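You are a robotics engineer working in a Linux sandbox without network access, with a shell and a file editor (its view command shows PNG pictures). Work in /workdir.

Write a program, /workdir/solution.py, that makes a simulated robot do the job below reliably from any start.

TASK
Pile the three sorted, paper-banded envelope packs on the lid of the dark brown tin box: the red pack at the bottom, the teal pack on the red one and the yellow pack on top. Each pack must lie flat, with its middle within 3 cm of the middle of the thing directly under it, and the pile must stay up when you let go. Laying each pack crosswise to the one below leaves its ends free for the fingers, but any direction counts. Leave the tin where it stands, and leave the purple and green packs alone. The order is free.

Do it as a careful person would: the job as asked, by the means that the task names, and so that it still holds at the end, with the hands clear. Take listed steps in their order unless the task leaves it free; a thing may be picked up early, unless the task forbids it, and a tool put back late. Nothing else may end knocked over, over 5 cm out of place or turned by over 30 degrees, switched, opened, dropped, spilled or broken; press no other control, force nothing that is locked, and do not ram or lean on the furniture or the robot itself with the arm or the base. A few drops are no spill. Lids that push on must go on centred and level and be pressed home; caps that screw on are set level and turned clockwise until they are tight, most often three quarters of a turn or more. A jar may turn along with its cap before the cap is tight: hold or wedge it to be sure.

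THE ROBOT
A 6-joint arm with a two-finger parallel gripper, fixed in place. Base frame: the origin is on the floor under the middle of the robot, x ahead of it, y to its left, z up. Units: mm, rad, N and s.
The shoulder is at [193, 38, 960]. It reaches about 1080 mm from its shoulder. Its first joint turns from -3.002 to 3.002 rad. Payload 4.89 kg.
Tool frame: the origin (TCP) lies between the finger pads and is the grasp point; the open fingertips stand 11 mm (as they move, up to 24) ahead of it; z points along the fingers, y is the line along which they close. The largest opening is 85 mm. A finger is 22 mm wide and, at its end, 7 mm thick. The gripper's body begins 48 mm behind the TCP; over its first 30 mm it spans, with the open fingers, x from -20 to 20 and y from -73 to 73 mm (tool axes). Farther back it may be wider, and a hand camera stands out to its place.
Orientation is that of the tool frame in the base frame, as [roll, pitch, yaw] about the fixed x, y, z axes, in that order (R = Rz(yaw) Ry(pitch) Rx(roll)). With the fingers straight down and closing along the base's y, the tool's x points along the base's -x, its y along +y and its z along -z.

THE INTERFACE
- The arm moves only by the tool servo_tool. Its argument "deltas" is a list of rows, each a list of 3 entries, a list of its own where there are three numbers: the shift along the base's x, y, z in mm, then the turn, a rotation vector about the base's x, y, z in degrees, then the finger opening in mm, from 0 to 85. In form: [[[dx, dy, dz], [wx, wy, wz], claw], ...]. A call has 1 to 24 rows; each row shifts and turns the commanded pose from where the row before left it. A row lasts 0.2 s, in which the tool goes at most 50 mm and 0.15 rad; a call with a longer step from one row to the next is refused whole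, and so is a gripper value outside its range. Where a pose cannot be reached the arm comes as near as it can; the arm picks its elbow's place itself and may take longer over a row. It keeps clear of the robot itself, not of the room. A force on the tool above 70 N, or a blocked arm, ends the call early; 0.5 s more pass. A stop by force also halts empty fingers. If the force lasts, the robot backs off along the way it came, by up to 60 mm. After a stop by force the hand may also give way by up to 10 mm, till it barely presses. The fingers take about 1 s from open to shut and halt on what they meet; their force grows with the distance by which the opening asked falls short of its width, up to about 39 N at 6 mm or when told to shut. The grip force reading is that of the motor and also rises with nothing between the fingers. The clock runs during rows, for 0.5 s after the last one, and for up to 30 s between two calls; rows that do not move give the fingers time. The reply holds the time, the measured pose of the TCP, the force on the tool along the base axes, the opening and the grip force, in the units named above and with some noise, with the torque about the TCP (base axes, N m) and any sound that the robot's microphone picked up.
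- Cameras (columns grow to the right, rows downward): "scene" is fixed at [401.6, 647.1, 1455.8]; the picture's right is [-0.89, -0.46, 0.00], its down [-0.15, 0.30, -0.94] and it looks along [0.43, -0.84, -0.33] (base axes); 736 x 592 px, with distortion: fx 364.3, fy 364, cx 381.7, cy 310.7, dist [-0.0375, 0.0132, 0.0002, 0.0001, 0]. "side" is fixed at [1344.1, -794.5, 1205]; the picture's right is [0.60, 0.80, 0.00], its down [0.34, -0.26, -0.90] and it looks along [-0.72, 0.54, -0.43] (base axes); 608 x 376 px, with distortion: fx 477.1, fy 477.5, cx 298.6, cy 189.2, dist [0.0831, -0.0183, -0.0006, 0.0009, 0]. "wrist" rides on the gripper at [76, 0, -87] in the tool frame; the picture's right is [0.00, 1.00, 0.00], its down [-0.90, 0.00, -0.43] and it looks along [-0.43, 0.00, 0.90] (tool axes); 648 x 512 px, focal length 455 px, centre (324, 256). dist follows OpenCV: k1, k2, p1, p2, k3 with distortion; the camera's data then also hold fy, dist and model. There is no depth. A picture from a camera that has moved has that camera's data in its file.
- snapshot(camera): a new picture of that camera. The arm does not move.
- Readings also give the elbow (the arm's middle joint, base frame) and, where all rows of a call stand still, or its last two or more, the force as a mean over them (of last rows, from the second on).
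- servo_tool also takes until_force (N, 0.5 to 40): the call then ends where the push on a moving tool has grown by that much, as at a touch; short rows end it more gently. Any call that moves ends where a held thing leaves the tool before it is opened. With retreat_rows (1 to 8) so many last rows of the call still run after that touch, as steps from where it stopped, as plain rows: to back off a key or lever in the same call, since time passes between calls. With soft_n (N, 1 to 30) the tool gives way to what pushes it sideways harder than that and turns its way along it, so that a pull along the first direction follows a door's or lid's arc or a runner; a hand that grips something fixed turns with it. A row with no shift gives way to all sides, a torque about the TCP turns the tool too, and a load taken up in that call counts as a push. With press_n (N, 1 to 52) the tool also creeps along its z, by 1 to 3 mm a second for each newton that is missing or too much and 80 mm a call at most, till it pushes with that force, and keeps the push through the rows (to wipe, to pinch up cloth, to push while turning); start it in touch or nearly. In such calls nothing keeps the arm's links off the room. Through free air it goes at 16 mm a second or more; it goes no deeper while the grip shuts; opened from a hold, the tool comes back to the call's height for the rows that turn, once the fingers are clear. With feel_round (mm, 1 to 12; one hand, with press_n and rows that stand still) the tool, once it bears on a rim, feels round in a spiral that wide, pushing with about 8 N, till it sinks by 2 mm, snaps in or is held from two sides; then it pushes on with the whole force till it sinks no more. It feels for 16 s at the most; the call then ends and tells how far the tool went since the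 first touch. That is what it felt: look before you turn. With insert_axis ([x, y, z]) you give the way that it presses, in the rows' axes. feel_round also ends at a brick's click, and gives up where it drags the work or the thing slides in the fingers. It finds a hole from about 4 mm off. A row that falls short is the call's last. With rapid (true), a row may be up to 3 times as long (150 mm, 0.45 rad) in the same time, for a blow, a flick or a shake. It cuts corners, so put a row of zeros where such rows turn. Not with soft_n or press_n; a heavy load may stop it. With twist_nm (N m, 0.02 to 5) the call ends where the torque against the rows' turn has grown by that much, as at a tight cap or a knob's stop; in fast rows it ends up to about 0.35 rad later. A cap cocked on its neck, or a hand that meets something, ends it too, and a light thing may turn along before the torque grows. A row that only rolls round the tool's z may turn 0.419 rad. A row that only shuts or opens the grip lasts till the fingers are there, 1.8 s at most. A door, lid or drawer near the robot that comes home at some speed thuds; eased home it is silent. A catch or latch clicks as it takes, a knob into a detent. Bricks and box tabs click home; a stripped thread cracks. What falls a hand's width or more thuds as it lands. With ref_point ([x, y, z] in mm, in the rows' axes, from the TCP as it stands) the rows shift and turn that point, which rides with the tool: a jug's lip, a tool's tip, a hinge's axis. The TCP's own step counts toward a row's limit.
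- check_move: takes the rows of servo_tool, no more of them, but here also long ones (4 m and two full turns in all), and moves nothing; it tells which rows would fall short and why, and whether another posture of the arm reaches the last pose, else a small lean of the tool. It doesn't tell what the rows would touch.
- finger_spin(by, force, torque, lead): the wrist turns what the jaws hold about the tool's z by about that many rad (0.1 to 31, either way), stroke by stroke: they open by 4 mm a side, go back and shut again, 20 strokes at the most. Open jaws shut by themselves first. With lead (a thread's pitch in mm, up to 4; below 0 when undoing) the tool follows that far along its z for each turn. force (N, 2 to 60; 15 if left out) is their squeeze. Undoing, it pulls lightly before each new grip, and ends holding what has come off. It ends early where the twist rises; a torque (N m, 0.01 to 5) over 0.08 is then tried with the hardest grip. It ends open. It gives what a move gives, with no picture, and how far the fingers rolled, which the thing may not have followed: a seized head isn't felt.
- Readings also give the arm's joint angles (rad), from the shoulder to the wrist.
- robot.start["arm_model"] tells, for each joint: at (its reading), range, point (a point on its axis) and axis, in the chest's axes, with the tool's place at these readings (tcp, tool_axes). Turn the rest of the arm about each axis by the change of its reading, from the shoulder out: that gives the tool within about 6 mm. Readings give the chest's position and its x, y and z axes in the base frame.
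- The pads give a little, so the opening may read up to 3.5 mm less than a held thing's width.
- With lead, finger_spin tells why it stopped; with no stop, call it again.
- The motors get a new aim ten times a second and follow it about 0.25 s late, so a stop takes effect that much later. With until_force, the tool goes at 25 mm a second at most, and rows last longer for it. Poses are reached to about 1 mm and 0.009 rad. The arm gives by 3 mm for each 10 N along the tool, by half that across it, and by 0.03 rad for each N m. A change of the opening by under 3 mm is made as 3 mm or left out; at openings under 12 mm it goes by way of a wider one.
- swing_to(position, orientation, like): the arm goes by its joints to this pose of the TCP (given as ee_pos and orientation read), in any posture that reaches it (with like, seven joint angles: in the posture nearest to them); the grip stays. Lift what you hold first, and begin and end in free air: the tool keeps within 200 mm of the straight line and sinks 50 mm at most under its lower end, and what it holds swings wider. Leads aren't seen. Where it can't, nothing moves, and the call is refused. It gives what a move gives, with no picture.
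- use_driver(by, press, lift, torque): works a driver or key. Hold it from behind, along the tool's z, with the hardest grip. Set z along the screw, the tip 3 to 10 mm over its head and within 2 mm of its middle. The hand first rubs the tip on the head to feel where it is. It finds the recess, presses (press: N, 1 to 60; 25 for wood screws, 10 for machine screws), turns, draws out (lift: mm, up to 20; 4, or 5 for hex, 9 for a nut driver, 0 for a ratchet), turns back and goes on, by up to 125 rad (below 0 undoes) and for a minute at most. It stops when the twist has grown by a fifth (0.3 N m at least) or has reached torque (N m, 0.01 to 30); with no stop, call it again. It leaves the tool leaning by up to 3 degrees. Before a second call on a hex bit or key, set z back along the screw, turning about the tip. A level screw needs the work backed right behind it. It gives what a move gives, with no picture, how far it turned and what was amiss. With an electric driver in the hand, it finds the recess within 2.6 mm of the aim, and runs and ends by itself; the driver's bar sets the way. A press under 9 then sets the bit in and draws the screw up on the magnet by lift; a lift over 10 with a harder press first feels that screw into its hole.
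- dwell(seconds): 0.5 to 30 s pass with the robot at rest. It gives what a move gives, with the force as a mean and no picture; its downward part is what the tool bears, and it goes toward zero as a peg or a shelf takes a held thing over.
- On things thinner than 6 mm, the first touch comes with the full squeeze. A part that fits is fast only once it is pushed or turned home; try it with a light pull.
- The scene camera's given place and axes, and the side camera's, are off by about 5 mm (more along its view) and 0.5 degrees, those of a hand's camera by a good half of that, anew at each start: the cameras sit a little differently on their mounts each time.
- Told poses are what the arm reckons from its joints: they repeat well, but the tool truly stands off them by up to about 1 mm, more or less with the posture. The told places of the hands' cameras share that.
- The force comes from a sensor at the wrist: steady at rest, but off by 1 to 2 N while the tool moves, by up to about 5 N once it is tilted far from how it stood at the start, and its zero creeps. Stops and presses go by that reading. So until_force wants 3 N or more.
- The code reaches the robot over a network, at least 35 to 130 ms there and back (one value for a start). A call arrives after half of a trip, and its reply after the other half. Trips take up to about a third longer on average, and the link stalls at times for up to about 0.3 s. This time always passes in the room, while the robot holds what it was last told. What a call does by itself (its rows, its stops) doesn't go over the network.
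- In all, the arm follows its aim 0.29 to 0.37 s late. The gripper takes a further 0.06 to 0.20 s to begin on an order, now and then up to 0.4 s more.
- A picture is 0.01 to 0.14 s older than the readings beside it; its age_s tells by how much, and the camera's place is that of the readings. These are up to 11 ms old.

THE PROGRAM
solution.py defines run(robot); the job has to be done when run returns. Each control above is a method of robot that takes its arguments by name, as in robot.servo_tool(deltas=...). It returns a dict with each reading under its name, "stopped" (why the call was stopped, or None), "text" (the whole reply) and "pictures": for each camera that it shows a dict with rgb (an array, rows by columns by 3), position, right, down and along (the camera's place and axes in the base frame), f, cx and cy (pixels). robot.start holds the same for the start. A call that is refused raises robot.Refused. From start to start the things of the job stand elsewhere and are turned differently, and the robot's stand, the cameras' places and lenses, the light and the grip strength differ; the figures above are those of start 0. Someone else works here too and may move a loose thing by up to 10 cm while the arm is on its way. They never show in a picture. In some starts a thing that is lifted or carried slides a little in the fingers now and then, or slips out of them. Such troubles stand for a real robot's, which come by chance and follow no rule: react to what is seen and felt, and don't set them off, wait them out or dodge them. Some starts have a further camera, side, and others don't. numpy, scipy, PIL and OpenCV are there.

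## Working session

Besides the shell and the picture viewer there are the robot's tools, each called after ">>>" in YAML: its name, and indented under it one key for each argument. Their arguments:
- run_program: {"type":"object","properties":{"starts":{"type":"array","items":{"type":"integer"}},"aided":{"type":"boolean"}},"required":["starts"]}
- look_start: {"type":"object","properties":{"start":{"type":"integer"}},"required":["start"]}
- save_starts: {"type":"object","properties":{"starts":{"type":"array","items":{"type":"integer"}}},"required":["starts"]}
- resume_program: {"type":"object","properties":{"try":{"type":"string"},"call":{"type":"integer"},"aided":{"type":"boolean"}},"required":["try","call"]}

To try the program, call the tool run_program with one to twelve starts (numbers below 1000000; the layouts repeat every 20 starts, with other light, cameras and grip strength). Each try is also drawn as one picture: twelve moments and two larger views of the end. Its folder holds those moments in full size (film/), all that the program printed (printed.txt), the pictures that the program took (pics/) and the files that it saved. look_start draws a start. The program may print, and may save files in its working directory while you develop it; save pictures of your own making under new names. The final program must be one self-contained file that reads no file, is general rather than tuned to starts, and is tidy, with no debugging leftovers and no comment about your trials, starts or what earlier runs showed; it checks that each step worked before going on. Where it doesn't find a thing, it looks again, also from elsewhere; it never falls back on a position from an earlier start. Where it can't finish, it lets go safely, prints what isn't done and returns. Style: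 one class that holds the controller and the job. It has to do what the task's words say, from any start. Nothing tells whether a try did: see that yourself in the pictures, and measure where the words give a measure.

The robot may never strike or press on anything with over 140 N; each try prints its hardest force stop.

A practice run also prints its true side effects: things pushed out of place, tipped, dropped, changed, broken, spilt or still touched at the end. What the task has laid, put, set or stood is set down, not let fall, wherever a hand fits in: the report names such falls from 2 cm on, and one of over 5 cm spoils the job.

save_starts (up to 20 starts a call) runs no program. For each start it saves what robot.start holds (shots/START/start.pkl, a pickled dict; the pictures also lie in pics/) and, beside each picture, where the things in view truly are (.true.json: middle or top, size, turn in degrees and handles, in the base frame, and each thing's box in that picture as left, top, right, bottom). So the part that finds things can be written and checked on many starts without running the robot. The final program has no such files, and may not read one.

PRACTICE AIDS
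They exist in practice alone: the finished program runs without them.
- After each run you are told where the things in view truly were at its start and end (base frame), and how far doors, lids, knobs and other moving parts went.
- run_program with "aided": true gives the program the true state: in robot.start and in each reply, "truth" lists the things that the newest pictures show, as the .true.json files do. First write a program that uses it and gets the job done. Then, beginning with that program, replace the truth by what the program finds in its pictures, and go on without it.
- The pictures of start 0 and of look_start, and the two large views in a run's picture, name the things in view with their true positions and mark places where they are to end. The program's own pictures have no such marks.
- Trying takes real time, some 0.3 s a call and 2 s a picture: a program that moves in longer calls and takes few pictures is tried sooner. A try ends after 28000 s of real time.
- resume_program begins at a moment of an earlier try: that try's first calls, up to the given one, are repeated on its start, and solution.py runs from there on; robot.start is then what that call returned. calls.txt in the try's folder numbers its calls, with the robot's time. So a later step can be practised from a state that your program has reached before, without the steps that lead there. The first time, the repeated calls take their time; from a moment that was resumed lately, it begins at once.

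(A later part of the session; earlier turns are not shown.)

```bash
cd /workdir && for s in 7 8 12 16 14 13; do echo == $s; grep -B4 '!!' runs/014_start$s/log.txt | grep -v servo | cut -c1-210 | head -22; done; grep -E 'fit|things' runs/014_start13/log.txt | head -14 | cut -c1-250
```

```text
== 7
      #165 pic33 truth env [820 -96 838] y32 t0 | sea [829 -87 782] y145 t0 | env [811 -84 854] y-7 t0 | env [625 227 743] y0 t0
  < seen_hold yellow [65.9 -46.7 -8.0 -15.1d] v33 -> [67.0 -17.6 -8.0 -6.8d] cpu 0.2
!! the yellow pack has been moved
--
      #206 pic41 truth env [820 -96 838] y32 t0 | sea [829 -87 782] y145 t0 | env [811 -84 854] y-7 t0 | env [625 227 743] y0 t0
  < seen_hold yellow [65.5 -47.5 -8.0 -15.0d] v41 -> [67.2 -18.1 -8.0 -7.4d] cpu 0.3
!! the yellow pack has been moved
--
      #247 pic49 truth env [820 -96 838] y32 t0 | sea [829 -87 782] y145 t0 | env [811 -84 854] y-7 t0 | env [625 227 743] y0 t0
  < seen_hold yellow [65.8 -47.2 -8.0 -15.2d] v49 -> [65.4 -18.7 -8.0 -5.9d] cpu 0.3
!! the yellow pack has been moved
--
      #288 pic57 truth env [820 -96 838] y32 t0 | sea [829 -87 782] y145 t0 | env [811 -84 854] y-7 t0 | env [625 227 743] y0 t0
  < seen_hold yellow [65.0 -46.9 -8.0 -15.3d] v57 -> [67.2 -16.6 -8.0 -6.9d] cpu 0.7
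!! the yellow pack has been moved
== 8
      #158 pic32 truth env [ 724 -340  838] y12 t0 | sea [ 729 -352  782] y32 t0 | env [ 726 -333  854] y-41 t0 | env [625 191 743] y0 t0
  < seen_hold yellow [59.3 -52.1 -8.0 -22.5d] v32 -> [46.0 -68.1 -8.0 -27.9d] cpu 0.2
!! the yellow pack has been moved
--
      #201 pic40 truth env [ 724 -340  838] y12 t0 | sea [ 729 -352  782] y32 t0 | env [ 726 -333  854] y-41 t0 | env [626 191 743] y0 t0
  < seen_hold yellow [59.2 -51.7 -8.0 -22.5d] v40 -> [47.1 -70.3 -8.0 -26.9d] cpu 0.6
!! the yellow pack has been moved
--
      #242 pic48 truth env [ 724 -340  838] y12 t0 | sea [ 729 -352  782] y32 t0 | env [ 726 -333  854] y-41 t0 | env [626 191 743] y0 t0
  < seen_hold yellow [59.7 -51.4 -8.0 -22.4d] v48 -> [48.0 -69.2 -8.0 -27.7d] cpu 0.2
!! the yellow pack has been moved
--
      #283 pic56 truth env [ 724 -340  838] y12 t0 | sea [ 729 -352  782] y32 t0 | env [ 726 -333  854] y-41 t0 | env [626 191 743] y0 t0
  < seen_hold yellow [58.8 -50.7 -8.0 -22.2d] v56 -> [43.5 -78.1 -8.0 -27.1d] cpu 0.5
!! the yellow pack has been moved
== 12
      #41 pic10 truth env [ 627 -168  743] y0 t1 | sea [ 750 -357  782] y162 t0 | env [ 655 -508  743] y0 t0 | env [765  34 743] y0 t0
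  < seen_hold red [46.5 56.4 -8.0 37.5d] v10 -> [60.1 51.0 -8.0 26.5d] cpu 0.6
!! the red pack has been moved
--
      #85 pic19 truth env [ 628 -144  743] y0 t0 | sea [ 750 -357  782] y162 t0 | env [ 655 -508  743] y0 t0 | env [765  34 743] y0 t0
  < seen_hold red [44.5 59.5 -8.0 37.5d] v19 -> [65.2 50.7 -8.0 21.9d] cpu 2.4
!! the red pack has been moved
--
      #132 pic28 truth env [ 751 -362  880] y28 t0 | sea [ 750 -357  782] y162 t0 | env [ 655 -508  743] y0 t0 | env [765  34 743] y0 t0
  < seen_hold red [51.6 58.9 -8.0 33.0d] v28 -> [45.9 56.9 -8.0 33.5d] cpu 0.1
  < fit tin [750.0 -355.4 734.9 -17.5d] (v28) -> ([777.8 -361.2 734.9 -17.6d], 0.89, 16) cpu 0.0
!! the tin has been moved
--
      #186 pic37 truth env [ 751 -363  880] y28 t0 | sea [ 750 -357  782] y162 t0 | env [ 655 -508  743] y0 t0 | env [765  34 743] y0 t0
  < seen_hold red [51.1 58.8 -8.0 34.0d] v37 -> [48.8 55.9 -8.0 32.2d] cpu 0.7
  < fit tin [750.0 -355.5 734.9 -17.5d] (v37) -> ([777.6 -361.7 734.9 -17.5d], 0.89, 16) cpu 0.0
!! the tin has been moved
== 16
      #46 pic11 truth env [ 627 -152  743] y1 t1 | sea [ 672 -399  782] y127 t0 | env [ 843 -506  743] y0 t0 | env [722   7 743] y0 t0
  < seen_hold red [44.3 59.2 -8.0 36.9d] v11 -> [66.4 48.9 -8.0 21.5d] cpu 0.2
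!! the red pack has been moved
--
      #87 pic19 truth env [ 627 -152  743] y1 t0 | sea [ 672 -399  782] y127 t0 | env [ 843 -506  743] y0 t0 | env [722   7 743] y0 t0
  < seen_hold red [44.4 59.3 -8.0 37.8d] v19 -> [69.8 46.4 -8.0 19.3d] cpu 0.5
!! the red pack has been moved
--
      #129 pic27 truth env [ 627 -153  743] y1 t0 | sea [ 672 -399  782] y127 t0 | env [ 843 -506  743] y0 t0 | env [722   7 743] y0 t0
  < seen_hold red [43.4 60.2 -8.0 38.4d] v27 -> [69.2 48.0 -8.0 20.3d] cpu 1.0
!! the red pack has been moved
--
      #176 pic36 truth env [ 669 -401  880] y9 t0 | sea [ 672 -399  782] y127 t0 | env [ 843 -506  743] y0 t0 | env [722   7 743] y0 t0
  < seen_hold red [53.5 59.5 -8.0 33.6d] v36 -> [46.7 56.8 -8.0 33.6d] cpu 0.3
  < fit tin [672.7 -396.4 734.7 -53.7d] (v36) -> ([694.6 -400.1 734.7 -68.2d], 0.71, 12) cpu 0.0
!! the tin has been moved
== 14
  < touch 774.61 14.00 -> True cpu 0.0
      #25 pic7 truth env [662  -7 743] y0 t0 | sea [ 774 -161  782] y24 t0 | env [ 702 -317  743] y0 t0 | env [850  98 743] y0 t0
  < fit red [663.1 -4.2 742.5 0.2d] (v7) -> ([662.3 -3.1 742.6 0.1d], 0.57, 46) cpu 0.0
!! the red pack is not under the fingers
--
  < touch 774.61 14.00 -> True cpu 0.0
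      #57 pic16 truth env [662  -7 743] y0 t0 | sea [ 774 -161  782] y24 t0 | env [ 702 -317  743] y0 t0 | env [850  98 743] y0 t0
  < fit red [663.0 -4.3 742.5 0.2d] (v16) -> ([662.3 -2.7 742.5 0.2d], 0.59, 47) cpu 0.0
!! the red pack is not under the fingers
--
  < touch 774.61 14.00 -> True cpu 0.0
      #83 pic23 truth env [662  -7 743] y0 t0 | sea [ 774 -161  782] y24 t0 | env [ 702 -317  743] y0 t0 | env [850  98 743] y0 t0
  < fit red [662.9 -4.4 742.5 0.2d] (v23) -> ([662.3 -2.6 742.6 0.2d], 0.59, 48) cpu 0.0
!! the red pack is not under the fingers
--
  < touch 774.61 14.00 -> True cpu 0.0
      #110 pic30 truth env [662  -7 743] y0 t0 | sea [ 774 -161  782] y24 t0 | env [ 702 -317  743] y0 t0 | env [850  98 743] y0 t0
  < fit red [663.1 -4.3 742.5 0.3d] (v30) -> ([662.5 -2.9 742.5 0.0d], 0.59, 48) cpu 0.1
!! the red pack is not under the fingers
== 13
  < fit tin [1044.9 168.8 734.7 -3.0d] (v1, v2, v3, v4, v5) -> ([1048.4 168.0 734.7 -3.1d], 0.33, 16) cpu 0.0
  < fit tin [1048.0 164.0 734.7 0.0d] (v1, v2, v3, v4, v5) -> ([1048.5 168.6 734.7 -3.1d], 0.35, 17) cpu 0.1
  < survey 0 -> None cpu 2.8
   things {'red': '[812.2 -266.4 734.7 0.1d]', 'teal': '[672.9 -680.7 734.7 -0.1d]', 'yellow': '[707.7 -80.8 734.7 0.0d]'} edge (549.27, 0.00) table 734.7 basket [944. 232.] mount [-1.377, 0.2, 0.164, -0.007, -
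!! the tin was not found
--
  < fit yellow [707.7 -80.8 734.7 0.0d] (v6, v7, v8, v9, v10) -> ([707.7 -80.7 734.7 0.1d], 1.00, 297) cpu 0.1
  < fit tin [1048.0 168.0 734.7 0.0d] (v6, v7, v8, v9, v10) -> ([1050.2 164.9 734.7 -6.6d], 0.46, 22) cpu 0.0
  < survey 1 -> None cpu 1.1
   things {'red': '[811.8 -266.1 734.7 0.2d]', 'teal': '[672.5 -681.2 734.7 0.2d]', 'yellow': '[707.7 -80.7 734.7 0.1d]'} edge (548.86, 0.00) table 734.7 basket [940. 232.] mount [-1.377, 0.2, 0.164, -0.007, -0
!! the tin was not found
--
  < fit yellow [707.7 -80.7 734.7 0.1d] (v11, v12, v13, v14, v15) -> ([707.8 -80.6 734.7 0.0d], 1.00, 331) cpu 0.1
  < fit tin [1084.0 288.0 734.7 0.0d] (v11, v12, v13, v14, v15) -> ([1071.3 282.2 734.7 1.3d], 0.41, 26) cpu 0.0
  < survey 2 -> None cpu 0.9
   things {'red': '[812.2 -266.0 734.7 0.1d]', 'teal': '[672.6 -680.1 734.7 -0.0d]', 'yellow': '[707.8 -80.6 734.7 0.0d]'} edge (549.44, 0.00) table 734.7 basket [944. 236.] mount [-1.377, 0.2, 0.164, -0.007, -
!! the tin was not found
--
  < fit yellow [707.8 -80.6 734.7 0.0d] (v16, v17, v18, v19, v20) -> ([707.8 -80.7 734.7 0.0d], 1.00, 290) cpu 0.1
  < fit tin [1048.0 164.0 734.7 0.0d] (v16, v17, v18, v19, v20) -> ([1048.3 168.5 734.7 -3.7d], 0.29, 20) cpu 0.1
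  < survey 3 -> None cpu 1.2
   things {'red': '[811.9 -266.2 734.7 0.2d]', 'teal': '[672.5 -680.5 734.7 0.1d]', 'yellow': '[707.8 -80.7 734.7 0.0d]'} edge (549.01, 0.00) table 734.7 basket [940. 232.] mount [-1.377, 0.2, 0.164, -0.007, -0
  < fit tin [1036.0 168.0 735.0 0.0d] (v1, v2, v3, v4, v5) -> ([1039.5 171.1 735.0 -2.9d], 0.33, 16) cpu 0.1
  < fit red [812.0 -264.0 735.0 0.0d] (v1, v2, v3, v4, v5) -> ([808.1 -262.7 735.0 0.2d], 0.76, 248) cpu 0.1
  < fit teal [672.0 -676.0 735.0 0.0d] (v1, v2, v3, v4, v5) -> ([670.3 -676.0 735.0 -0.3d], 0.76, 121) cpu 0.1
  < fit yellow [704.0 -80.0 735.0 0.0d] (v1, v2, v3, v4, v5) -> ([703.4 -77.9 735.0 0.0d], 0.84, 262) cpu 0.1
  < fit red [812.2 -266.4 734.7 0.1d] (v1, v2, v3, v4, v5) -> ([812.2 -266.4 734.7 0.1d], 0.99, 322) cpu 0.0
  < fit teal [672.9 -680.7 734.7 -0.1d] (v1, v2, v3, v4, v5) -> ([672.9 -680.7 734.7 -0.1d], 1.00, 162) cpu 0.0
  < fit yellow [707.7 -80.7 734.7 0.1d] (v1, v2, v3, v4, v5) -> ([707.7 -80.8 734.7 0.0d], 0.98, 283) cpu 0.0
  < fit tin [1044.9 168.8 734.7 -3.0d] (v1, v2, v3, v4, v5) -> ([1048.4 168.0 734.7 -3.1d], 0.33, 16) cpu 0.0
  < fit tin [1048.0 164.0 734.7 0.0d] (v1, v2, v3, v4, v5) -> ([1048.5 168.6 734.7 -3.1d], 0.35, 17) cpu 0.1
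   things {'red': '[812.2 -266.4 734.7 0.1d]', 'teal': '[672.9 -680.7 734.7 -0.1d]', 'yellow': '[707.7 -80.8 734.7 0.0d]'} edge (549.27, 0.00) table 734.7 basket [944. 232.] mount [-1.377, 0.2, 0.164, -0.007, -0.002, -0.002]
  < fit red [812.2 -266.4 734.7 0.1d] (v6, v7, v8, v9, v10) -> ([811.8 -266.1 734.7 0.2d], 0.98, 313) cpu 0.1
  < fit teal [672.9 -680.7 734.7 -0.1d] (v6, v7, v8, v9, v10) -> ([672.5 -681.2 734.7 0.2d], 0.99, 171) cpu 0.1
  < fit yellow [707.7 -80.8 734.7 0.0d] (v6, v7, v8, v9, v10) -> ([707.7 -80.7 734.7 0.1d], 1.00, 297) cpu 0.1
  < fit tin [1048.0 168.0 734.7 0.0d] (v6, v7, v8, v9, v10) -> ([1050.2 164.9 734.7 -6.6d], 0.46, 22) cpu 0.0
```

```bash
cd /workdir; ls; wc -l src/*; cat mk.sh; cat src/head.py src/motion.py
```

```text
__pycache__
base.py
col.py
e1.py
e2.py
e3.py
e4.py
kin.py
mk.sh
off.py
pics
runs
sheet.py
shots
solution.py
src
start0
t1.py
t10.py
t11.py
t12.py
t13.py
t14.py
t15.py
t16.py
t17.py
t2.py
t3.py
t4.py
t5.py
t6.py
t7.py
t8.py
t9.py
util.py
v
   28 src/collect.py
   72 src/dev.py
   74 src/head.py
  249 src/job.py
   93 src/look.py
  259 src/motion.py
  127 src/plan.py
   20 src/probe.py
  290 src/vision.py
 1212 total
#!/bin/sh
cd /workdir/src && cat head.py motion.py vision.py look.py plan.py job.py $1 > ../solution.py && python3 -m py_compile ../solution.py
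"""Pile the red, teal and yellow envelope packs on the tin.

The packs are wider than the jaws open. Each is therefore slid by its top until one end
overhangs the table's edge, pinched there by its faces with a level hand, and laid on the
pile so that the lower finger stays beside whatever carries it.

Units: mm, rad, N. A thing's pose is [x, y, height of its underside, yaw of its long axis].
"""
import contextlib
import itertools
from types import SimpleNamespace

import cv2
import numpy as np
from numpy.lib.stride_tricks import sliding_window_view
from scipy.optimize import least_squares
from scipy.spatial.transform import Rotation


class PackPiler:
    """The arm's controller, its eyes and the job."""

    ORDER = ("red", "teal", "yellow")
    PACK = np.array([146.0, 111.0, 16.0])
    TIN = np.array([150.0, 100.0, 95.0])
    # The width of a pack's paper band, and the height of its side between the rounded edges.
    BAND, FLAT_SIDE = 38.0, 13.8
    # The pen basket: the radius of its foot, and cylinders (radius, height) round its bowl, pens and handle.
    BASKET_FOOT, BASKET = 135.0, ((155.0, 170.0), (115.0, 270.0), (60.0, 400.0))
    # Colours as the logarithms of red and of blue over green, with the table for white.
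    HUES = {"red": (0.48, 0.04), "teal": (-0.43, 0.04), "yellow": (0.05, -0.45), "tin": (0.27, -0.24)}
    # The floor plan: the spans in x and y that the arm can work in, and the size of a cell.
    FIELD, CELL = ((420.0, 1180.0), (-880.0, 560.0)), 4.0
    # Where the hand goes to overlook the table: x, y, z and its roll in degrees.
    LOOKOUTS = np.array([(540, -480, 1190, 197), (680, -300, 1100, -110), (620, -150, 1190, 180), (680, -50, 1140, 110), (620, 170, 1190, 180)], float)
    UP = np.array([0.0, 0.0, 1.0])

    # Arm: upper arm, forearm, sideways offset of the wrist, wrist link, wrist to grasp point.
    UPPER, FORE, OFFSET, LINK, HAND = 425.0, 392.0, 134.0, 100.0, 242.1
    LENS = np.array([76.0, 0.0, -87.0])
    STAND = (np.array([35.0, -55.0, 0.0, 0.0]), np.array([300.0, 350.0, 800.0]))
    # The two postures of the wrist. UPRIGHT reaches farthest with the fingers pointing down;
    # LEVEL keeps the forearm above a level hand.
    UPRIGHT, LEVEL = 1, -1

    # Finger openings for pressing on a pack, for reaching round it and for letting go of it.
    PRESSING, REACHING, RELEASING = 70.0, 44.0, 24.0
    # How far the hand stands off before a pinch, hovers over the pile, and keeps its lower finger from it.
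    STAND_OFF, HOVER, FINGER_GAP = 55.0, 42.0, 9.0
    # The offset from the thing underneath that the job allows, and that from which a pack is put right.
    ALLOWED, UNTIDY = 30.0, 22.0
    # How often the table is looked over before the job is given up.
    ROUNDS = 14

    def __init__(self, robot):
        self.robot = robot
        model = robot.start["arm_model"]
        self.shoulder = np.add(robot.start["chest position"], model["point"][0])
        self.limits = np.delete(np.array(model["range"]), 2, axis=0)
        self.opening = 85.0
        self.table = 735.0
        self.edge = (480.0, 0.0)
        self.table_felt = False
        self.basket = None
        self.clutter = None
        self.things = {}
        self.held = None
        self.origin = None
        self.unloaded = 0.0
        self.mount = np.zeros(6)
        self.white = None
        self.read(robot.start)
        self.aim = self.pose

    # ------------------------------------------------------------------ geometry

    @staticmethod
    def along(angle):
        """Level unit vector(s) at this angle from the base's x."""
        return np.stack([np.cos(angle), np.sin(angle), np.zeros_like(angle)], -1)

    @staticmethod
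    def turned(points, angle):
        """Points turned about the vertical."""
        c, s = np.cos(angle), np.sin(angle)
        x, y, z = np.moveaxis(np.asarray(points, float), -1, 0)
        return np.stack(np.broadcast_arrays(c * x - s * y, s * x + c * y, z), -1)

    def placed(self, points, pose):
        """Points of a thing's own frame in the base frame."""
        return self.turned(points, pose[3]) + pose[:3]

    def compose(self, outer, inner):
        """Poses that are given in the frame of others, in the base frame."""
        return np.concatenate([self.turned(inner[..., :3], outer[..., 3]) + outer[..., :3], outer[..., 3:] + inner[..., 3:]], -1)

    def relative(self, outer, pose):
        """Poses of the base frame in the frame of others."""
        return np.concatenate([self.turned(pose[..., :3] - outer[..., :3], -outer[..., 3]), pose[..., 3:] - outer[..., 3:]], -1)

    @staticmethod
    def tip(opening):
        """How far the fingertips stand ahead of the grasp point."""
        return np.sqrt(57.2 ** 2 - (opening / 2 - 5.7) ** 2) - 33.0

    def frame(self, heading, tilt, roll):
        """Tool axes for fingers tilted from straight down toward a heading; at roll 0 the camera is uppermost."""
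        heading, tilt, roll = (np.asarray(a, float) for a in np.broadcast_arrays(heading, tilt, roll))
        ahead, tilt, roll = self.along(heading), tilt[..., None], roll[..., None]
        z = np.sin(tilt) * ahead - np.cos(tilt) * self.UP
        top = np.cos(tilt) * ahead + np.sin(tilt) * self.UP
        x = np.cos(roll) * top + np.sin(roll) * np.cross(z, top)
        return np.stack([x, np.cross(z, x), z], -1)

    def level(self, heading):
        """Tool axes for a level hand whose jaws close vertically."""
        return self.frame(heading, np.pi / 2, np.pi / 2)

    def outward(self, place):
        """The heading from the shoulder to a place."""
        return np.arctan2(place[1] - self.shoulder[1], place[0] - self.shoulder[0])

    def size(self, name):
        return self.TIN if name == "tin" else self.PACK

    def top(self, name):
        return self.things[name][2] + self.size(name)[2]

    def others(self, name):
        return {other: pose for other, pose in self.things.items() if other != name}

    # ---------------------------------------------------------------- kinematics

    def forward(self, joints):
        """Grasp point, tool axes and the arm's skeleton for rows of six joint angles."""
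        q = np.moveaxis(np.atleast_2d(joints), -1, 0)[..., None]
        out = self.along(q[0, ..., 0])
        side = np.cross(self.UP, out)
        elbow = self.shoulder + self.UPPER * (np.sin(q[1]) * out + np.cos(q[1]) * self.UP)
        wrist = elbow + self.FORE * (np.sin(q[1] + q[2]) * out + np.cos(q[1] + q[2]) * self.UP)
        pitch = q[1] + q[2] - q[3]
        link = np.cos(pitch) * out - np.sin(pitch) * self.UP
        z = np.cos(q[4]) * side - np.sin(q[4]) * (np.sin(pitch) * out + np.cos(pitch) * self.UP)
        x = -np.cos(q[5]) * link - np.sin(q[5]) * np.cross(z, link)
        point = wrist + self.OFFSET * side + self.LINK * link + self.HAND * z
        return point, np.stack([x, np.cross(z, x), z], -1), (elbow, wrist, side, link)

    def inverse(self, point, axes, posture):
        """Joint angles for rows of tool poses; NaN where a limit or a singularity is near."""
        point = np.atleast_2d(point)
        axes = np.broadcast_to(axes, point.shape + (3,))
        z = axes[..., 2]
        centre = point - self.HAND * z - self.shoulder
        with np.errstate(invalid="ignore", divide="ignore"):
            turn = np.arctan2(centre[..., 1], centre[..., 0]) - np.arcsin(
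                self.OFFSET / np.hypot(centre[..., 0], centre[..., 1]))
            out = self.along(turn)
            bend = posture * np.arccos((z * np.cross(self.UP, out)).sum(-1))
            pitch = np.arctan2(-posture * (z * out).sum(-1), -posture * z[..., 2])
            link = np.cos(pitch)[..., None] * out - np.sin(pitch)[..., None] * self.UP
            wrist = centre - self.LINK * link
            far, high = (wrist * out).sum(-1), wrist[..., 2]
            elbow = np.arccos((far ** 2 + high ** 2 - self.UPPER ** 2 - self.FORE ** 2) / (2 * self.UPPER * self.FORE))
            lift = np.arctan2(far, high) - np.arctan2(self.FORE * np.sin(elbow), self.UPPER + self.FORE * np.cos(elbow))
            nod = (lift + elbow - pitch - self.limits[3, 0]) % (2 * np.pi) + self.limits[3, 0]
            roll = np.arctan2(-(axes[..., 0] * np.cross(z, link)).sum(-1), -(axes[..., 0] * link).sum(-1))
            joints = np.stack([turn, lift, elbow, nod, bend, roll], -1)
            good = ((joints > self.limits[:, 0] + 0.08) & (joints < self.limits[:, 1] - 0.08)).all(-1)
            good &= (elbow > 0.35) & (np.abs(bend) > 0.3) & (np.abs(bend) < 2.55)
        return np.where(good[..., None], joints, np.nan)

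    # ----------------------------------------------------------------- clearance

    def hand_spheres(self, opening):
        """Rows of centre (tool frame) and radius that cover the hand, first the pads, then the rest."""
        tip, half = self.tip(opening), opening / 2
        pads = [(side * x, s * (half + out), tip - back, radius) for s in (-1, 1) for side in (-1, 1) for x, out, back, radius in (
            (8, 3.3, 3, 3.5), (8, 3.3, 11, 3.5), (8, 3.3, 22, 3.5), (4, 9, 16, 4.5), (4, 9, 24, 4.5), (7, 8, 33, 6))]
        rest = [(0, 0, -80, 38), (0, 0, -115, 45), (0, 0, -150, 45), (0, 0, -190, 47), (0, 0, -242, 52),
                (0, 0, -265, 48), (82, 0, -98, 34), (52, 0, -112, 22)]
        for s in (-1, 1):
            rest += [(x, s * (half + out), tip - back, 10) for x in (-8, 8) for out, back in ((9, 45), (24, 51))]
            rest += [(0, s * (half / 2 + 46), -58, 17), (0, s * 59, -80, 19), (0, s * (half / 2 + 12), -60, 22)]
        return np.array(pads, float), np.array(rest, float)

    def outline(self, size, spacing=18.0):
        """Points round a footprint of this size, in its own frame."""
        corners = np.array([[1, 1, 0], [-1, 1, 0], [-1, -1, 0], [1, -1, 0], [1, 1, 0]]) * size / 2
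        return np.vstack([np.linspace(a, b, int(np.linalg.norm(b - a) / spacing) + 1, endpoint=False)
                          for a, b in zip(corners, corners[1:])])

    def box_distance(self, points, pose, size):
        """Signed distance of points from an upright box."""
        over = np.abs(self.turned(points - pose[:3], -pose[3]) - [0, 0, size[2] / 2]) - size / 2
        return np.linalg.norm(np.maximum(over, 0), axis=-1) + np.minimum(over.max(-1), 0)

    def inland(self, points):
        """How far points lie behind the table's front edge."""
        offset, heading = self.edge
        return np.asarray(points)[..., :2] @ self.along(heading)[:2] - offset

    def distance(self, points, things):
        """Distance of points from the nearest of these things, the basket and the table."""
        gaps = [self.box_distance(points, pose, self.size(name)) for name, pose in things.items()]
        height = points[..., 2] - self.table
        if self.basket is not None:
            radial = np.linalg.norm(points[..., :2] - self.basket, axis=-1)
            gaps += [np.maximum(radial - radius, height - top) for radius, top in self.BASKET]
        return np.min(gaps + [np.maximum(height, -self.inland(points))], axis=0)

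    def clearance(self, joints, opening, things=None, pads=True, load=True):
        """For rows of joint angles: the least gap between the arm, with its load, and anything known."""
        things = self.things if things is None else things
        point, axes, (elbow, wrist, side, link) = self.forward(joints)
        pad, hand = self.hand_spheres(opening)
        hand = np.vstack([hand] + [pad] * pads + [self.held] * (load and self.held is not None))
        centres = point[:, None] + np.einsum("nij,kj->nki", axes, hand[:, :3])
        forearm = np.stack([wrist + share * (elbow - wrist) for share in np.linspace(0, 0.8, 6)], 1)
        housings = np.stack([wrist + out * side + on * link
                             for out, on in ((-20, 0), (70, 0), (134, -20), (134, 0), (134, 50))], 1)
        own = np.linalg.norm(centres[:, :, None] - forearm[:, None], axis=-1).min(-1) - hand[:, 3] - 45
        centres = np.concatenate([centres, forearm, housings], 1)
        radii = np.concatenate([hand[:, 3], np.full(11, 50.0)])
        gaps = np.minimum(self.distance(centres, things), self.box_distance(centres, *self.STAND)) - radii
        return np.nan_to_num(np.minimum(gaps.min(-1), own.min(-1)), nan=-1e3)

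    # -------------------------------------------------------------------- motion

    def read(self, reply):
        self.reply = reply
        self.pose = (np.array(reply["ee_pos"], float), Rotation.from_euler("xyz", reply["orientation"]).as_matrix())
        self.joints = np.delete(np.array(reply["joint angles"], float), 2)
        self.force = np.array(reply["ft_force"], float)

    def rows(self, points, axes, opening):
        """Servo rows that lead from the present aim through these poses."""
        turns = Rotation.from_matrix(np.concatenate([[self.aim[1]], axes]))
        turns = (turns[1:] * turns[:-1].inv()).as_rotvec(degrees=True)
        shifts = np.diff(np.vstack([self.aim[0], points]), axis=0)
        return [[shift.tolist(), turn.tolist(), float(opening)] for shift, turn in zip(shifts, turns)]

    def follow(self, points, axes, **guard):
        """Servo through these poses; False if a call was stopped early."""
        for first in range(0, len(points), 24):
            part = slice(first, first + 24)
            self.read(self.robot.servo_tool(deltas=self.rows(points[part], axes[part], self.opening), **guard))
            if self.reply["stopped"]:
                self.aim = self.pose
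                return False
            self.aim = (points[part][-1], axes[part][-1])
        return True

    def between(self, start, end, step, least=1):
        """Poses along the straight way from one tool pose to another, the first left out."""
        turn = Rotation.from_matrix(end[1] @ start[1].T).as_rotvec()
        count = int(max(least, np.ceil(np.linalg.norm(end[0] - start[0]) / step), np.ceil(np.linalg.norm(turn) * 300 / step)))
        shares = np.arange(1, count + 1)[:, None] / count
        return start[0] + shares * (end[0] - start[0]), Rotation.from_rotvec(shares * turn).as_matrix() @ start[1]

    def line(self, point, axes=None, step=30.0, **guard):
        """Go straight to a pose; False if stopped on the way."""
        end = (np.asarray(point, float), self.aim[1] if axes is None else axes)
        if self.follow(*self.between(self.aim, end, step), **guard):
            return True
        # The gripper may take a pack that it only presses on for one that it holds and loses.
        mistaken = self.held is None and "left the tool" in self.reply["stopped"]
        return mistaken and self.follow(*self.between(self.aim, end, step), **guard)

    def rest(self, rows=3):
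        """Stand still, so that the fingers get where they are going and the force reads steadily."""
        return self.follow(np.tile(self.aim[0], (rows, 1)), np.tile(self.aim[1], (rows, 1, 1)))

    def grip(self, opening):
        self.opening = opening
        self.rest(1)

    def settle(self, point, axes):
        """In free air: go straight to a pose and take out what error is left."""
        for _ in range(3):
            self.aim = self.pose
            if not self.line(point, axes):
                return False
            miss = Rotation.from_matrix(axes @ self.pose[1].T).magnitude()
            if np.linalg.norm(self.pose[0] - point) < 1.0 and miss < 0.008:
                break
        self.aim = (np.asarray(point, float), axes)
        return np.linalg.norm(self.pose[0] - point) < 3.0

    def joint_way(self, start, end):
        """Joint angles along the even way between two postures, in steps that fit a servo row."""
        point, axes, _ = self.forward(np.linspace(start, end, 21))
        turns = Rotation.from_matrix(axes)
        longest = max(np.linalg.norm(np.diff(point, axis=0), axis=1).max() / 42, (turns[1:] * turns[:-1].inv()).magnitude().max() / 0.13)
        return np.linspace(start, end, int(20 * longest) + 2)[1:]

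    def route(self, start, goal):
        """A clear way between two postures of the same kind, if need be with a rise at either end, or None."""
        ends, posture = np.array([start, goal]), np.sign(goal[4])
        room = self.clearance(ends, self.opening).min() - 3
        ladders = [self.inverse(point + np.arange(30, 241, 30)[:, None] * self.UP, axes, posture)
                   for point, axes in zip(*self.forward(ends)[:2])]
        rises, descents = ([list(ladder[:rungs]) for rungs in (0, 1, 2, 4, 6, 8) if np.isfinite(ladder[:rungs]).all()]
                           for ladder in ladders)
        detours = [[]] if self.held is not None else [[], [self.turnover(posture)]]
        ways = [[start] + rise + detour + descent[::-1] + [goal] for rise in rises for detour in detours for descent in descents]
        ways.sort(key=lambda way: np.abs(np.diff(way, axis=0)).max(1).sum())
        for margin, way in itertools.product((22.0, 14.0, 7.0), ways):
            joints = np.vstack([self.joint_way(a, b) for a, b in zip(way, way[1:])])
            if self.clearance(joints, self.opening).min() >= min(margin, room):
                return joints
        return None

    def turnover(self, posture):
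        """The posture, high and near the robot, in which the wrist is turned over."""
        return np.array([-0.8, 0.1, 1.7, 1.0, 0.7 * posture, 1.0])

    def travel(self, goal):
        """Go through free air to these joint angles; False if there is no way or the arm fell short."""
        if not np.isfinite(goal).all():
            return False
        posture = np.sign(goal[4])
        if np.sign(self.joints[4]) != posture:
            if not self.travel(self.turnover(-posture)):
                return False
            point, axes, _ = self.forward(self.turnover(posture))
            self.read(self.robot.swing_to(position=point[0].tolist(), like=np.insert(self.turnover(posture), 2, 0.0).tolist(),
                                          orientation=Rotation.from_matrix(axes[0]).as_euler("xyz").tolist()))
        self.aim = self.pose
        way = self.route(self.joints, goal)
        if way is None or not self.follow(*self.forward(way)[:2]):
            return False
        return np.abs(self.joints - goal).max() < 0.08
```

```bash
cd /workdir; cat src/vision.py
```

```text
    # ------------------------------------------------------------------ pictures

    @staticmethod
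    def ramp(value, low, high):
        """0 at low, rising evenly to 1 at high."""
        return np.clip((value - low) / (high - low), 0.0, 1.0)

    @staticmethod
    def sample(image, pixels):
        """The image at a table of pixels; NaN outside of it."""
        return cv2.remap(image, pixels.clip(-1e4, 1e4).astype(np.float32), None, cv2.INTER_LINEAR, borderValue=np.nan)

    def project(self, view, points):
        """Pixels and depths of points in a picture."""
        local = ((points - view.lens) @ view.axes.T - self.mount[:3]) @ Rotation.from_rotvec(self.mount[3:]).as_matrix()
        depth = np.maximum(local[..., 2:], 1.0)
        return view.centre + view.focal * local[..., :2] / depth, depth[..., 0]

    def snap(self):
        """A wrist picture: whole, and in log colours with the fingers blanked out."""
        self.rest(1)
        picture = self.robot.snapshot(camera="wrist")["pictures"]["wrist"]
        whole = cv2.GaussianBlur(np.asarray(picture["rgb"], np.float32), (0, 0), 0.8)
        view = SimpleNamespace(lens=np.array(picture["position"], float), focal=picture["f"],
                               axes=np.array([picture[key] for key in ("right", "down", "along")], float),
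                               centre=np.array([picture["cx"], picture["cy"]]) - 0.5,
                               whole=whole, colour=np.log(whole + 6), tints={})
        half, tip = self.reply["grip_width"] / 2, self.tip(self.reply["grip_width"])
        slack = 1.5 if self.mount.any() else 5.0
        for side in (-1, 1):
            finger = [(s * (wide + slack), side * (half + out), z) for s in (-1, 1) for wide, out, z in (
                (11, -slack, tip + slack), (11, 8 + slack, tip + slack), (15, 25 + slack, tip - 38),
                (15, -slack, -60), (15, 55, -60))]
            pixels = self.project(view, self.pose[0] + np.array(finger) @ self.pose[1].T)[0]
            cv2.fillConvexPoly(view.colour, cv2.convexHull(pixels.astype(np.int32)), (np.nan,) * 3)
        return view

    def tabletop(self, view):
        """The colours that a picture shows where the front of the table should be."""
        cells = self.cells(self.table)[::2, ::2]
        colours = self.sample(view.colour, self.project(view, cells)[0])
        return colours[np.isfinite(colours[..., 0]) & (self.inland(cells) > 20) & (cells[..., 0] < self.FIELD[0][1] - 150)]

    def balance(self, views):
        """Take the table's colour for white."""
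        colours = np.vstack([self.tabletop(view) for view in views])
        self.white = np.median(colours[colours.min(1) > np.median(colours.min(1))], axis=0)

    def tint(self, view, name):
        """For each pixel, from 0 to 1: how well its colour suits this thing."""
        if name not in view.tints:
            bare = self.tabletop(view) - self.white
            bare = bare[np.ptp(bare, axis=1) < 0.2, 1]
            colour = view.colour - self.white
            light = colour[..., 1] - (np.percentile(bare, 60) if len(bare) > 300 else 0.0)
            hue = colour[..., 0] - colour[..., 1] + 1j * (colour[..., 2] - colour[..., 1])
            if name == "table":
                tint = self.ramp(np.abs(hue), 0.38, 0.18) * self.ramp(light, -1.2, -0.8)
            elif name == "basket":
                wires = np.nan_to_num(self.ramp(light, -0.7, -1.2)).astype(np.float32)
                tint = cv2.morphologyEx(wires, cv2.MORPH_CLOSE, np.ones((19, 19))) + 0 * light
            else:
                match = hue / complex(*self.HUES[name])
                tint = self.ramp(match.real, 0.2, 0.75) * self.ramp(np.abs(match.imag) / (0.4 + np.abs(match.real)), 0.4, 0.2)
                if name == "tin":
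                    tint = np.maximum(tint * self.ramp(colour[..., 2] - colour[..., 1] + light, -0.1, -0.5), self.ramp(light, -0.55, -1.0))
            view.tints[name] = tint.astype(np.float32)
        return view.tints[name]

    # ------------------------------------------------------------ finding things

    def cells(self, height):
        """The grid of the floor plan, at a height."""
        x, y = np.meshgrid(*(np.arange(*span, self.CELL) for span in self.FIELD), indexing="ij")
        return np.stack([x, y, np.full(x.shape, height)], -1)

    def hidden(self, points, view, name=None):
        """Which of these points some other known thing hides from the camera."""
        sight = view.lens - points
        sight /= np.linalg.norm(sight, axis=-1, keepdims=True)
        rays = points[..., None, :] + np.array([3, 12, 26, 42, 65, 95, 130, 180])[:, None] * sight[..., None, :]
        covered = np.zeros(points.shape[:-1], bool)
        for other, pose in self.things.items():
            if other != name:
                covered |= (self.box_distance(rays, pose, self.size(other)) < -0.5).any(-1)
        return covered

    def plans(self, views, name, heights):
        """For each picture a floor plan: 1 where the thing's colour shows at all these heights, NaN where unseen."""
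        return np.array([np.min([self.sample(self.tint(view, name), self.project(view, self.cells(height))[0])
                                 for height in heights], axis=0) for view in views])

    @staticmethod
    def vote(plans):
        """The floor plans' joint evidence, from -1 to 1; 0 where nothing is seen."""
        return (np.nansum(2 * plans - 1, axis=0) / np.maximum(np.isfinite(plans).sum(0), 1)).astype(np.float32)

    def stencil(self, size, yaw):
        """A patch of the floor plan round a footprint: each cell's place in its frame and distance from it."""
        steps = self.CELL * np.arange(-45, 46)
        steps = steps[np.abs(steps) < np.hypot(*size[:2]) / 2 + 20]
        x, y = np.meshgrid(steps, steps, indexing="ij")
        local = self.turned(np.stack([x, y, 0 * x], -1), -yaw)[..., :2]
        return local, (np.abs(local) - size[:2] / 2).max(-1)

    def peak(self, evidence, inside, around):
        """Score and cell of the place where the evidence best fills one mask and avoids the other."""
        kernel = (inside / inside.sum() - around / around.sum()) / 2
        scores = cv2.filter2D(evidence, -1, kernel, borderType=cv2.BORDER_CONSTANT)
        return scores.max(), np.unravel_index(scores.argmax(), scores.shape)

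    def search(self, name, views, height):
        """The likeliest rough pose of a thing that stands at this height."""
        size, cells = self.size(name), self.cells(height)
        evidence = self.vote(self.plans(views, name, (height, height + size[2])))
        for other, pose in self.things.items():
            if other != name and pose[2] > height + size[2] - 4:
                evidence[self.box_distance(self.cells(pose[2] + 1), pose, self.size(other)) < 4] = 0
        if name == "tin":
            evidence[self.inland(cells) < 3] = 0
        found = []
        for yaw in np.radians(np.arange(-90, 90, 7.5)):
            local, distance = self.stencil(size, yaw)
            band = np.abs(local[..., 0]) < (0 if name == "tin" else self.BAND / 2)
            score, cell = self.peak(evidence, (distance < 0) & ~band, (distance < 16) & ((distance > 2) | band))
            found.append((score, *cells[cell], yaw))
        return np.array(max(found)[1:])

    def rims(self, name, pose, view):
        """The edges that bound a thing's colour in a picture: points on them, their way, and the way into the colour."""
        size = self.size(name)
        eye = self.turned(view.lens - pose[:3], -pose[3])
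        if name == "tin":  # Its sides mirror the table: only the lid has a sharp outline.
            blocks, heights = [(-size[0] / 2, size[0] / 2)], (size[2] - 4, size[2])
        else:
            blocks, heights = [(-size[0] / 2, -self.BAND / 2), (self.BAND / 2, size[0] / 2)], (0, size[2])
        rims = []
        for ends in blocks:
            bounds = np.array([ends, (-size[1] / 2, size[1] / 2), heights])
            shown = np.stack([eye < bounds[:, 0], eye > bounds[:, 1]], 1)
            shown[0] &= np.abs(ends) > self.BAND
            for (way, face, back), i, j in itertools.product(itertools.permutations(range(3)), (0, 1), (0, 1)):
                if shown[face, i] and not shown[back, j]:
                    rim = np.zeros((3, 12, 3))
                    rim[0, :, way] = bounds[way, 0] + np.linspace(0.1, 0.9, 12) * np.ptp(bounds[way])
                    rim[0, :, face], rim[0, :, back] = bounds[face, i], bounds[back, j]
                    rim[1, :, way], rim[2, :, back] = np.ptp(bounds[way]) / 100, 1 - 2 * j
                    rims.append(rim)
        return np.concatenate(rims + [np.zeros((3, 0, 3))], 1)

    def trace(self, name, pose, view, reach):
        """Follow a thing's expected outline and find where, within this reach, its colour really ends."""
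        points, way, inward = self.rims(name, pose, view)
        pixels, depth = self.project(view, self.placed(points, pose))
        way, inward = (self.project(view, self.placed(points + step, pose))[0] - pixels for step in (way, inward))
        length = np.linalg.norm(way, axis=1) + 1e-9
        normals = way[:, ::-1] * [1, -1] / length[:, None]
        normals *= -np.sign((normals * inward).sum(1))[:, None]
        keep = (length > 0.2) & (depth > 30) & ~self.hidden(self.placed(points, pose), view, name)
        if not keep.any():
            return None
        scale = depth / view.focal
        span = np.maximum(reach / scale, 3.0)[:, None]
        steps = np.arange(-int(span[keep].max()) - 3, int(span[keep].max()) + 4)
        # The tin's colour varies with its sheen, but it always has less blue than the table, shadows included.
        image = -view.colour[..., 2] if name == "tin" else self.tint(view, name)
        profile = self.sample(image, pixels[:, None] + steps[:, None] * normals[:, None])
        keep &= np.isfinite(profile[:, np.abs(steps) <= 4]).all(1)
        if not keep.any():
            return None
        slopes = sliding_window_view(np.nan_to_num(profile[:, :-1] - profile[:, 1:]), 6, axis=1)
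        near = np.abs(steps[3:-3]) / span
        best = np.argmax(slopes.sum(-1) * (1 - near / 2) * (near <= 1), axis=1)
        slope = slopes[np.arange(len(best)), best]
        weight = np.maximum(slope, 0) ** 2 + 1e-9
        shift = steps[3:-3][best] + weight @ np.linspace(-2.5, 2.5, 6) / weight.sum(1)
        return SimpleNamespace(view=view, points=points[keep], normals=normals[keep], scale=scale[keep],
                               pixels=(pixels + shift[:, None] * normals)[keep], found=slope.sum(1)[keep] > 0.25)

    def traces(self, name, pose, views, reach):
        return [trace for view in views if (trace := self.trace(name, pose, view, reach))]

    def misfit(self, traces, pose):
        """How far each traced point lies from the outline of a thing in this pose, in units of its uncertainty."""
        return np.concatenate([((self.project(t.view, self.placed(t.points, pose))[0] - t.pixels) * t.normals).sum(1)[t.found]
                               * (t.scale / (0.6 + t.scale / 2))[t.found] for t in traces] + [[]])

    def fit(self, name, pose, views, reach=14.0, any_height=False):
        """Fit a thing's outline to the pictures: its pose, and the share and number of outline points that agree."""
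        start, change, leeway = pose, np.zeros(4), np.array([30.0, 30.0, 10.0 * any_height, 0.3])
        for reach in (reach, reach / 2, 5.0, 3.0):
            traces = self.traces(name, pose, views, reach)
            change = least_squares(lambda c: np.append(self.misfit(traces, start + c * leeway), c), change,
                                   loss="soft_l1" if reach > 5 else "cauchy", ftol=1e-4).x
            pose = start + change * leeway
        agreeing = np.sum(np.abs(self.misfit(traces, pose)) < 2.0)
        return pose, agreeing / max(sum(len(t.points) for t in traces), 1), agreeing

    def scan(self, view):
        """The pinched pack's side, seen edge-on: bearings along it with their ranges, and the bearings of its ends."""
        step, pads = 0.002, self.pose[0] + 12 * self.pose[1][:, 2] - view.lens
        bearings = np.arctan2(pads[1], pads[0]) + step * np.arange(-400, 401)
        rays = self.along(bearings)[:, None] + step * np.arange(-50, 51)[:, None] * self.UP
        strip = np.log(self.sample(view.whole, self.project(view, view.lens + 1000 * rays)[0]) + 40)
        core = strip[:, 43:58].mean(1)
        jumps = np.pad(np.linalg.norm(core[4:] - core[:-4], axis=-1), 2, constant_values=np.nan)
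        first, last = (400 + way * np.argmin(jumps[400::way] < 0.17) for way in (-1, 1))
        rows = np.arange(first + 10, last - 10, 8)
        smooth = cv2.blur(np.nan_to_num(strip), (1, 21))[rows]
        edges = np.linalg.norm(smooth[:, 2:] - smooth[:, :-2], axis=-1) > 0.1
        ranges = self.FLAT_SIDE / step / np.maximum(edges[:, 49:].argmax(1) + edges[:, 49::-1].argmax(1), 10)
        ends = [end + 2 * way for end, way in ((first, -1), (last, 1)) if np.isfinite(jumps[end])]
        return bearings[rows], ranges, bearings[ends]

    def fit_held(self, pose, view):
        """The pose of the pinched pack that explains the picture and differs least from this one."""
        bearings, ranges, ends = self.scan(view)
        if len(bearings) < 10:
            return pose
        side = view.lens + ranges[:, None] * self.along(bearings)
        end_ranges = np.array([np.median(ranges[np.argsort(np.abs(bearings - end))[:5]]) for end in ends])
        marks = np.array(list(itertools.product((-self.PACK[0], -self.BAND, self.BAND, self.PACK[0]), (-self.PACK[1], self.PACK[1]), (0,)))) / 2
        pads = np.append(self.pose[0] + 12 * self.pose[1][:, 2], 0.0)

        def moved(change):
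            return self.compose(pads + np.insert(change * [15.0, 15.0, 0.12], 2, 0.0), self.relative(pads, pose))

        def misfits(change):
            gaps = self.box_distance(side, moved(change) - [0, 0, 100, 0], self.PACK + [0, 0, 200])
            corners = self.turned(self.placed(marks, moved(change)) - view.lens, -ends[:, None])
            misses = np.hypot((corners[..., 0] - end_ranges[:, None]) / 12, corners[..., 1] / 1.5).min(1)
            return np.concatenate([np.tanh(gaps / 12) * 10 / np.sqrt(len(gaps)), misses, change])

        fits = [least_squares(misfits, start, loss="soft_l1") for start in np.vstack([np.zeros(3), 2 * np.eye(3), -2 * np.eye(3)])]
        return moved(min(fits, key=lambda fit: fit.cost).x)

    def calibrate(self, views):
        """Adjust the camera's place on its mount and the table's height until all pictures agree."""
        names = [name for name, pose in self.things.items() if pose[2] < self.table + 8]
        for reach in (9.0, 5.0, 3.0):
            traces = [self.traces(name, self.things[name], views, reach) for name in names]

            def misfits(values):
                self.mount, self.table = values[:6], values[6]
                for name, (x, y, yaw) in zip(names, values[7:].reshape(-1, 3)):
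                    self.things[name] = np.array([x, y, self.table, yaw])
                prior = self.mount / ([1.0] * 3 + [0.002] * 3)
                return np.concatenate([self.misfit(t, self.things[name]) for name, t in zip(names, traces)] + [prior])

            values = np.concatenate([self.mount, [self.table]] + [self.things[name][[0, 1, 3]] for name in names])
            misfits(least_squares(misfits, values, x_scale="jac", loss="soft_l1").x)

    def find_edge(self, views):
        """The table's front edge, as a line through the places where the floor gives way to it."""
        cells = self.cells(self.table)
        plans = self.plans(views, "table", [self.table])
        slopes = sliding_window_view(np.nan_to_num(np.diff(plans, axis=1)), 4, axis=1)
        drops = slopes.sum(-1) * (np.nancumsum(plans, axis=1)[:, :-4] < 8)
        view, column = np.nonzero(drops.max(1) > 0.6)
        if len(view) < 60:
            return False
        row = drops.argmax(1)[view, column]
        weight = np.maximum(slopes[view, row, column], 0)
        x = cells[row, column, 0] + self.CELL * (weight @ np.arange(0.5, 4) / weight.sum(1))
        y = cells[row, column, 1]
        # From in front of the table its side shows as well, and the edge seems nearer than it is.
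        doubt = 1 + np.maximum(x - np.array([v.lens[0] for v in views])[view], 0) / 8
        line = least_squares(lambda e: (x * np.cos(e[1]) + y * np.sin(e[1]) - e[0]) / doubt, [np.median(x), 0.0],
                             x_scale=[1.0, 0.002], loss="cauchy")
        self.edge = tuple(line.x)
        return np.median(np.abs(line.fun)) < 2.0

    def find_basket(self, views):
        """The place of the tall black basket, if there is one, by the front of its foot."""
        evidence = self.vote(self.plans(views, "basket", (self.table + 15, self.table + 110)))
        evidence[self.inland(self.cells(self.table)) < 0] = 0
        local = self.stencil(np.full(2, 2 * self.BASKET_FOOT), 0.0)[0] / self.BASKET_FOOT
        radial = np.linalg.norm(local, axis=-1)
        front = local[..., 0] < -0.4 * radial
        score, cell = self.peak(evidence, front & (radial < 1), front & (radial > 1) & (radial < 1.25))
        self.basket = self.cells(self.table)[cell][:2] if score > 0.5 else None

    def find_clutter(self, views):
        """Mark the cells where neither bare table nor a known thing was seen."""
        cells = self.cells(self.table)
        bare = (self.plans(views, "table", [self.table]) > 0.5).any(0) | (self.inland(cells) < 10)
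        for name, pose in self.things.items():
            bare |= self.box_distance(self.cells(pose[2]), pose, self.size(name)) < 12 + 0.7 * (self.top(name) - self.table)
        self.clutter = cv2.morphologyEx((~bare).astype(np.uint8), cv2.MORPH_OPEN, np.ones((3, 3)))
```

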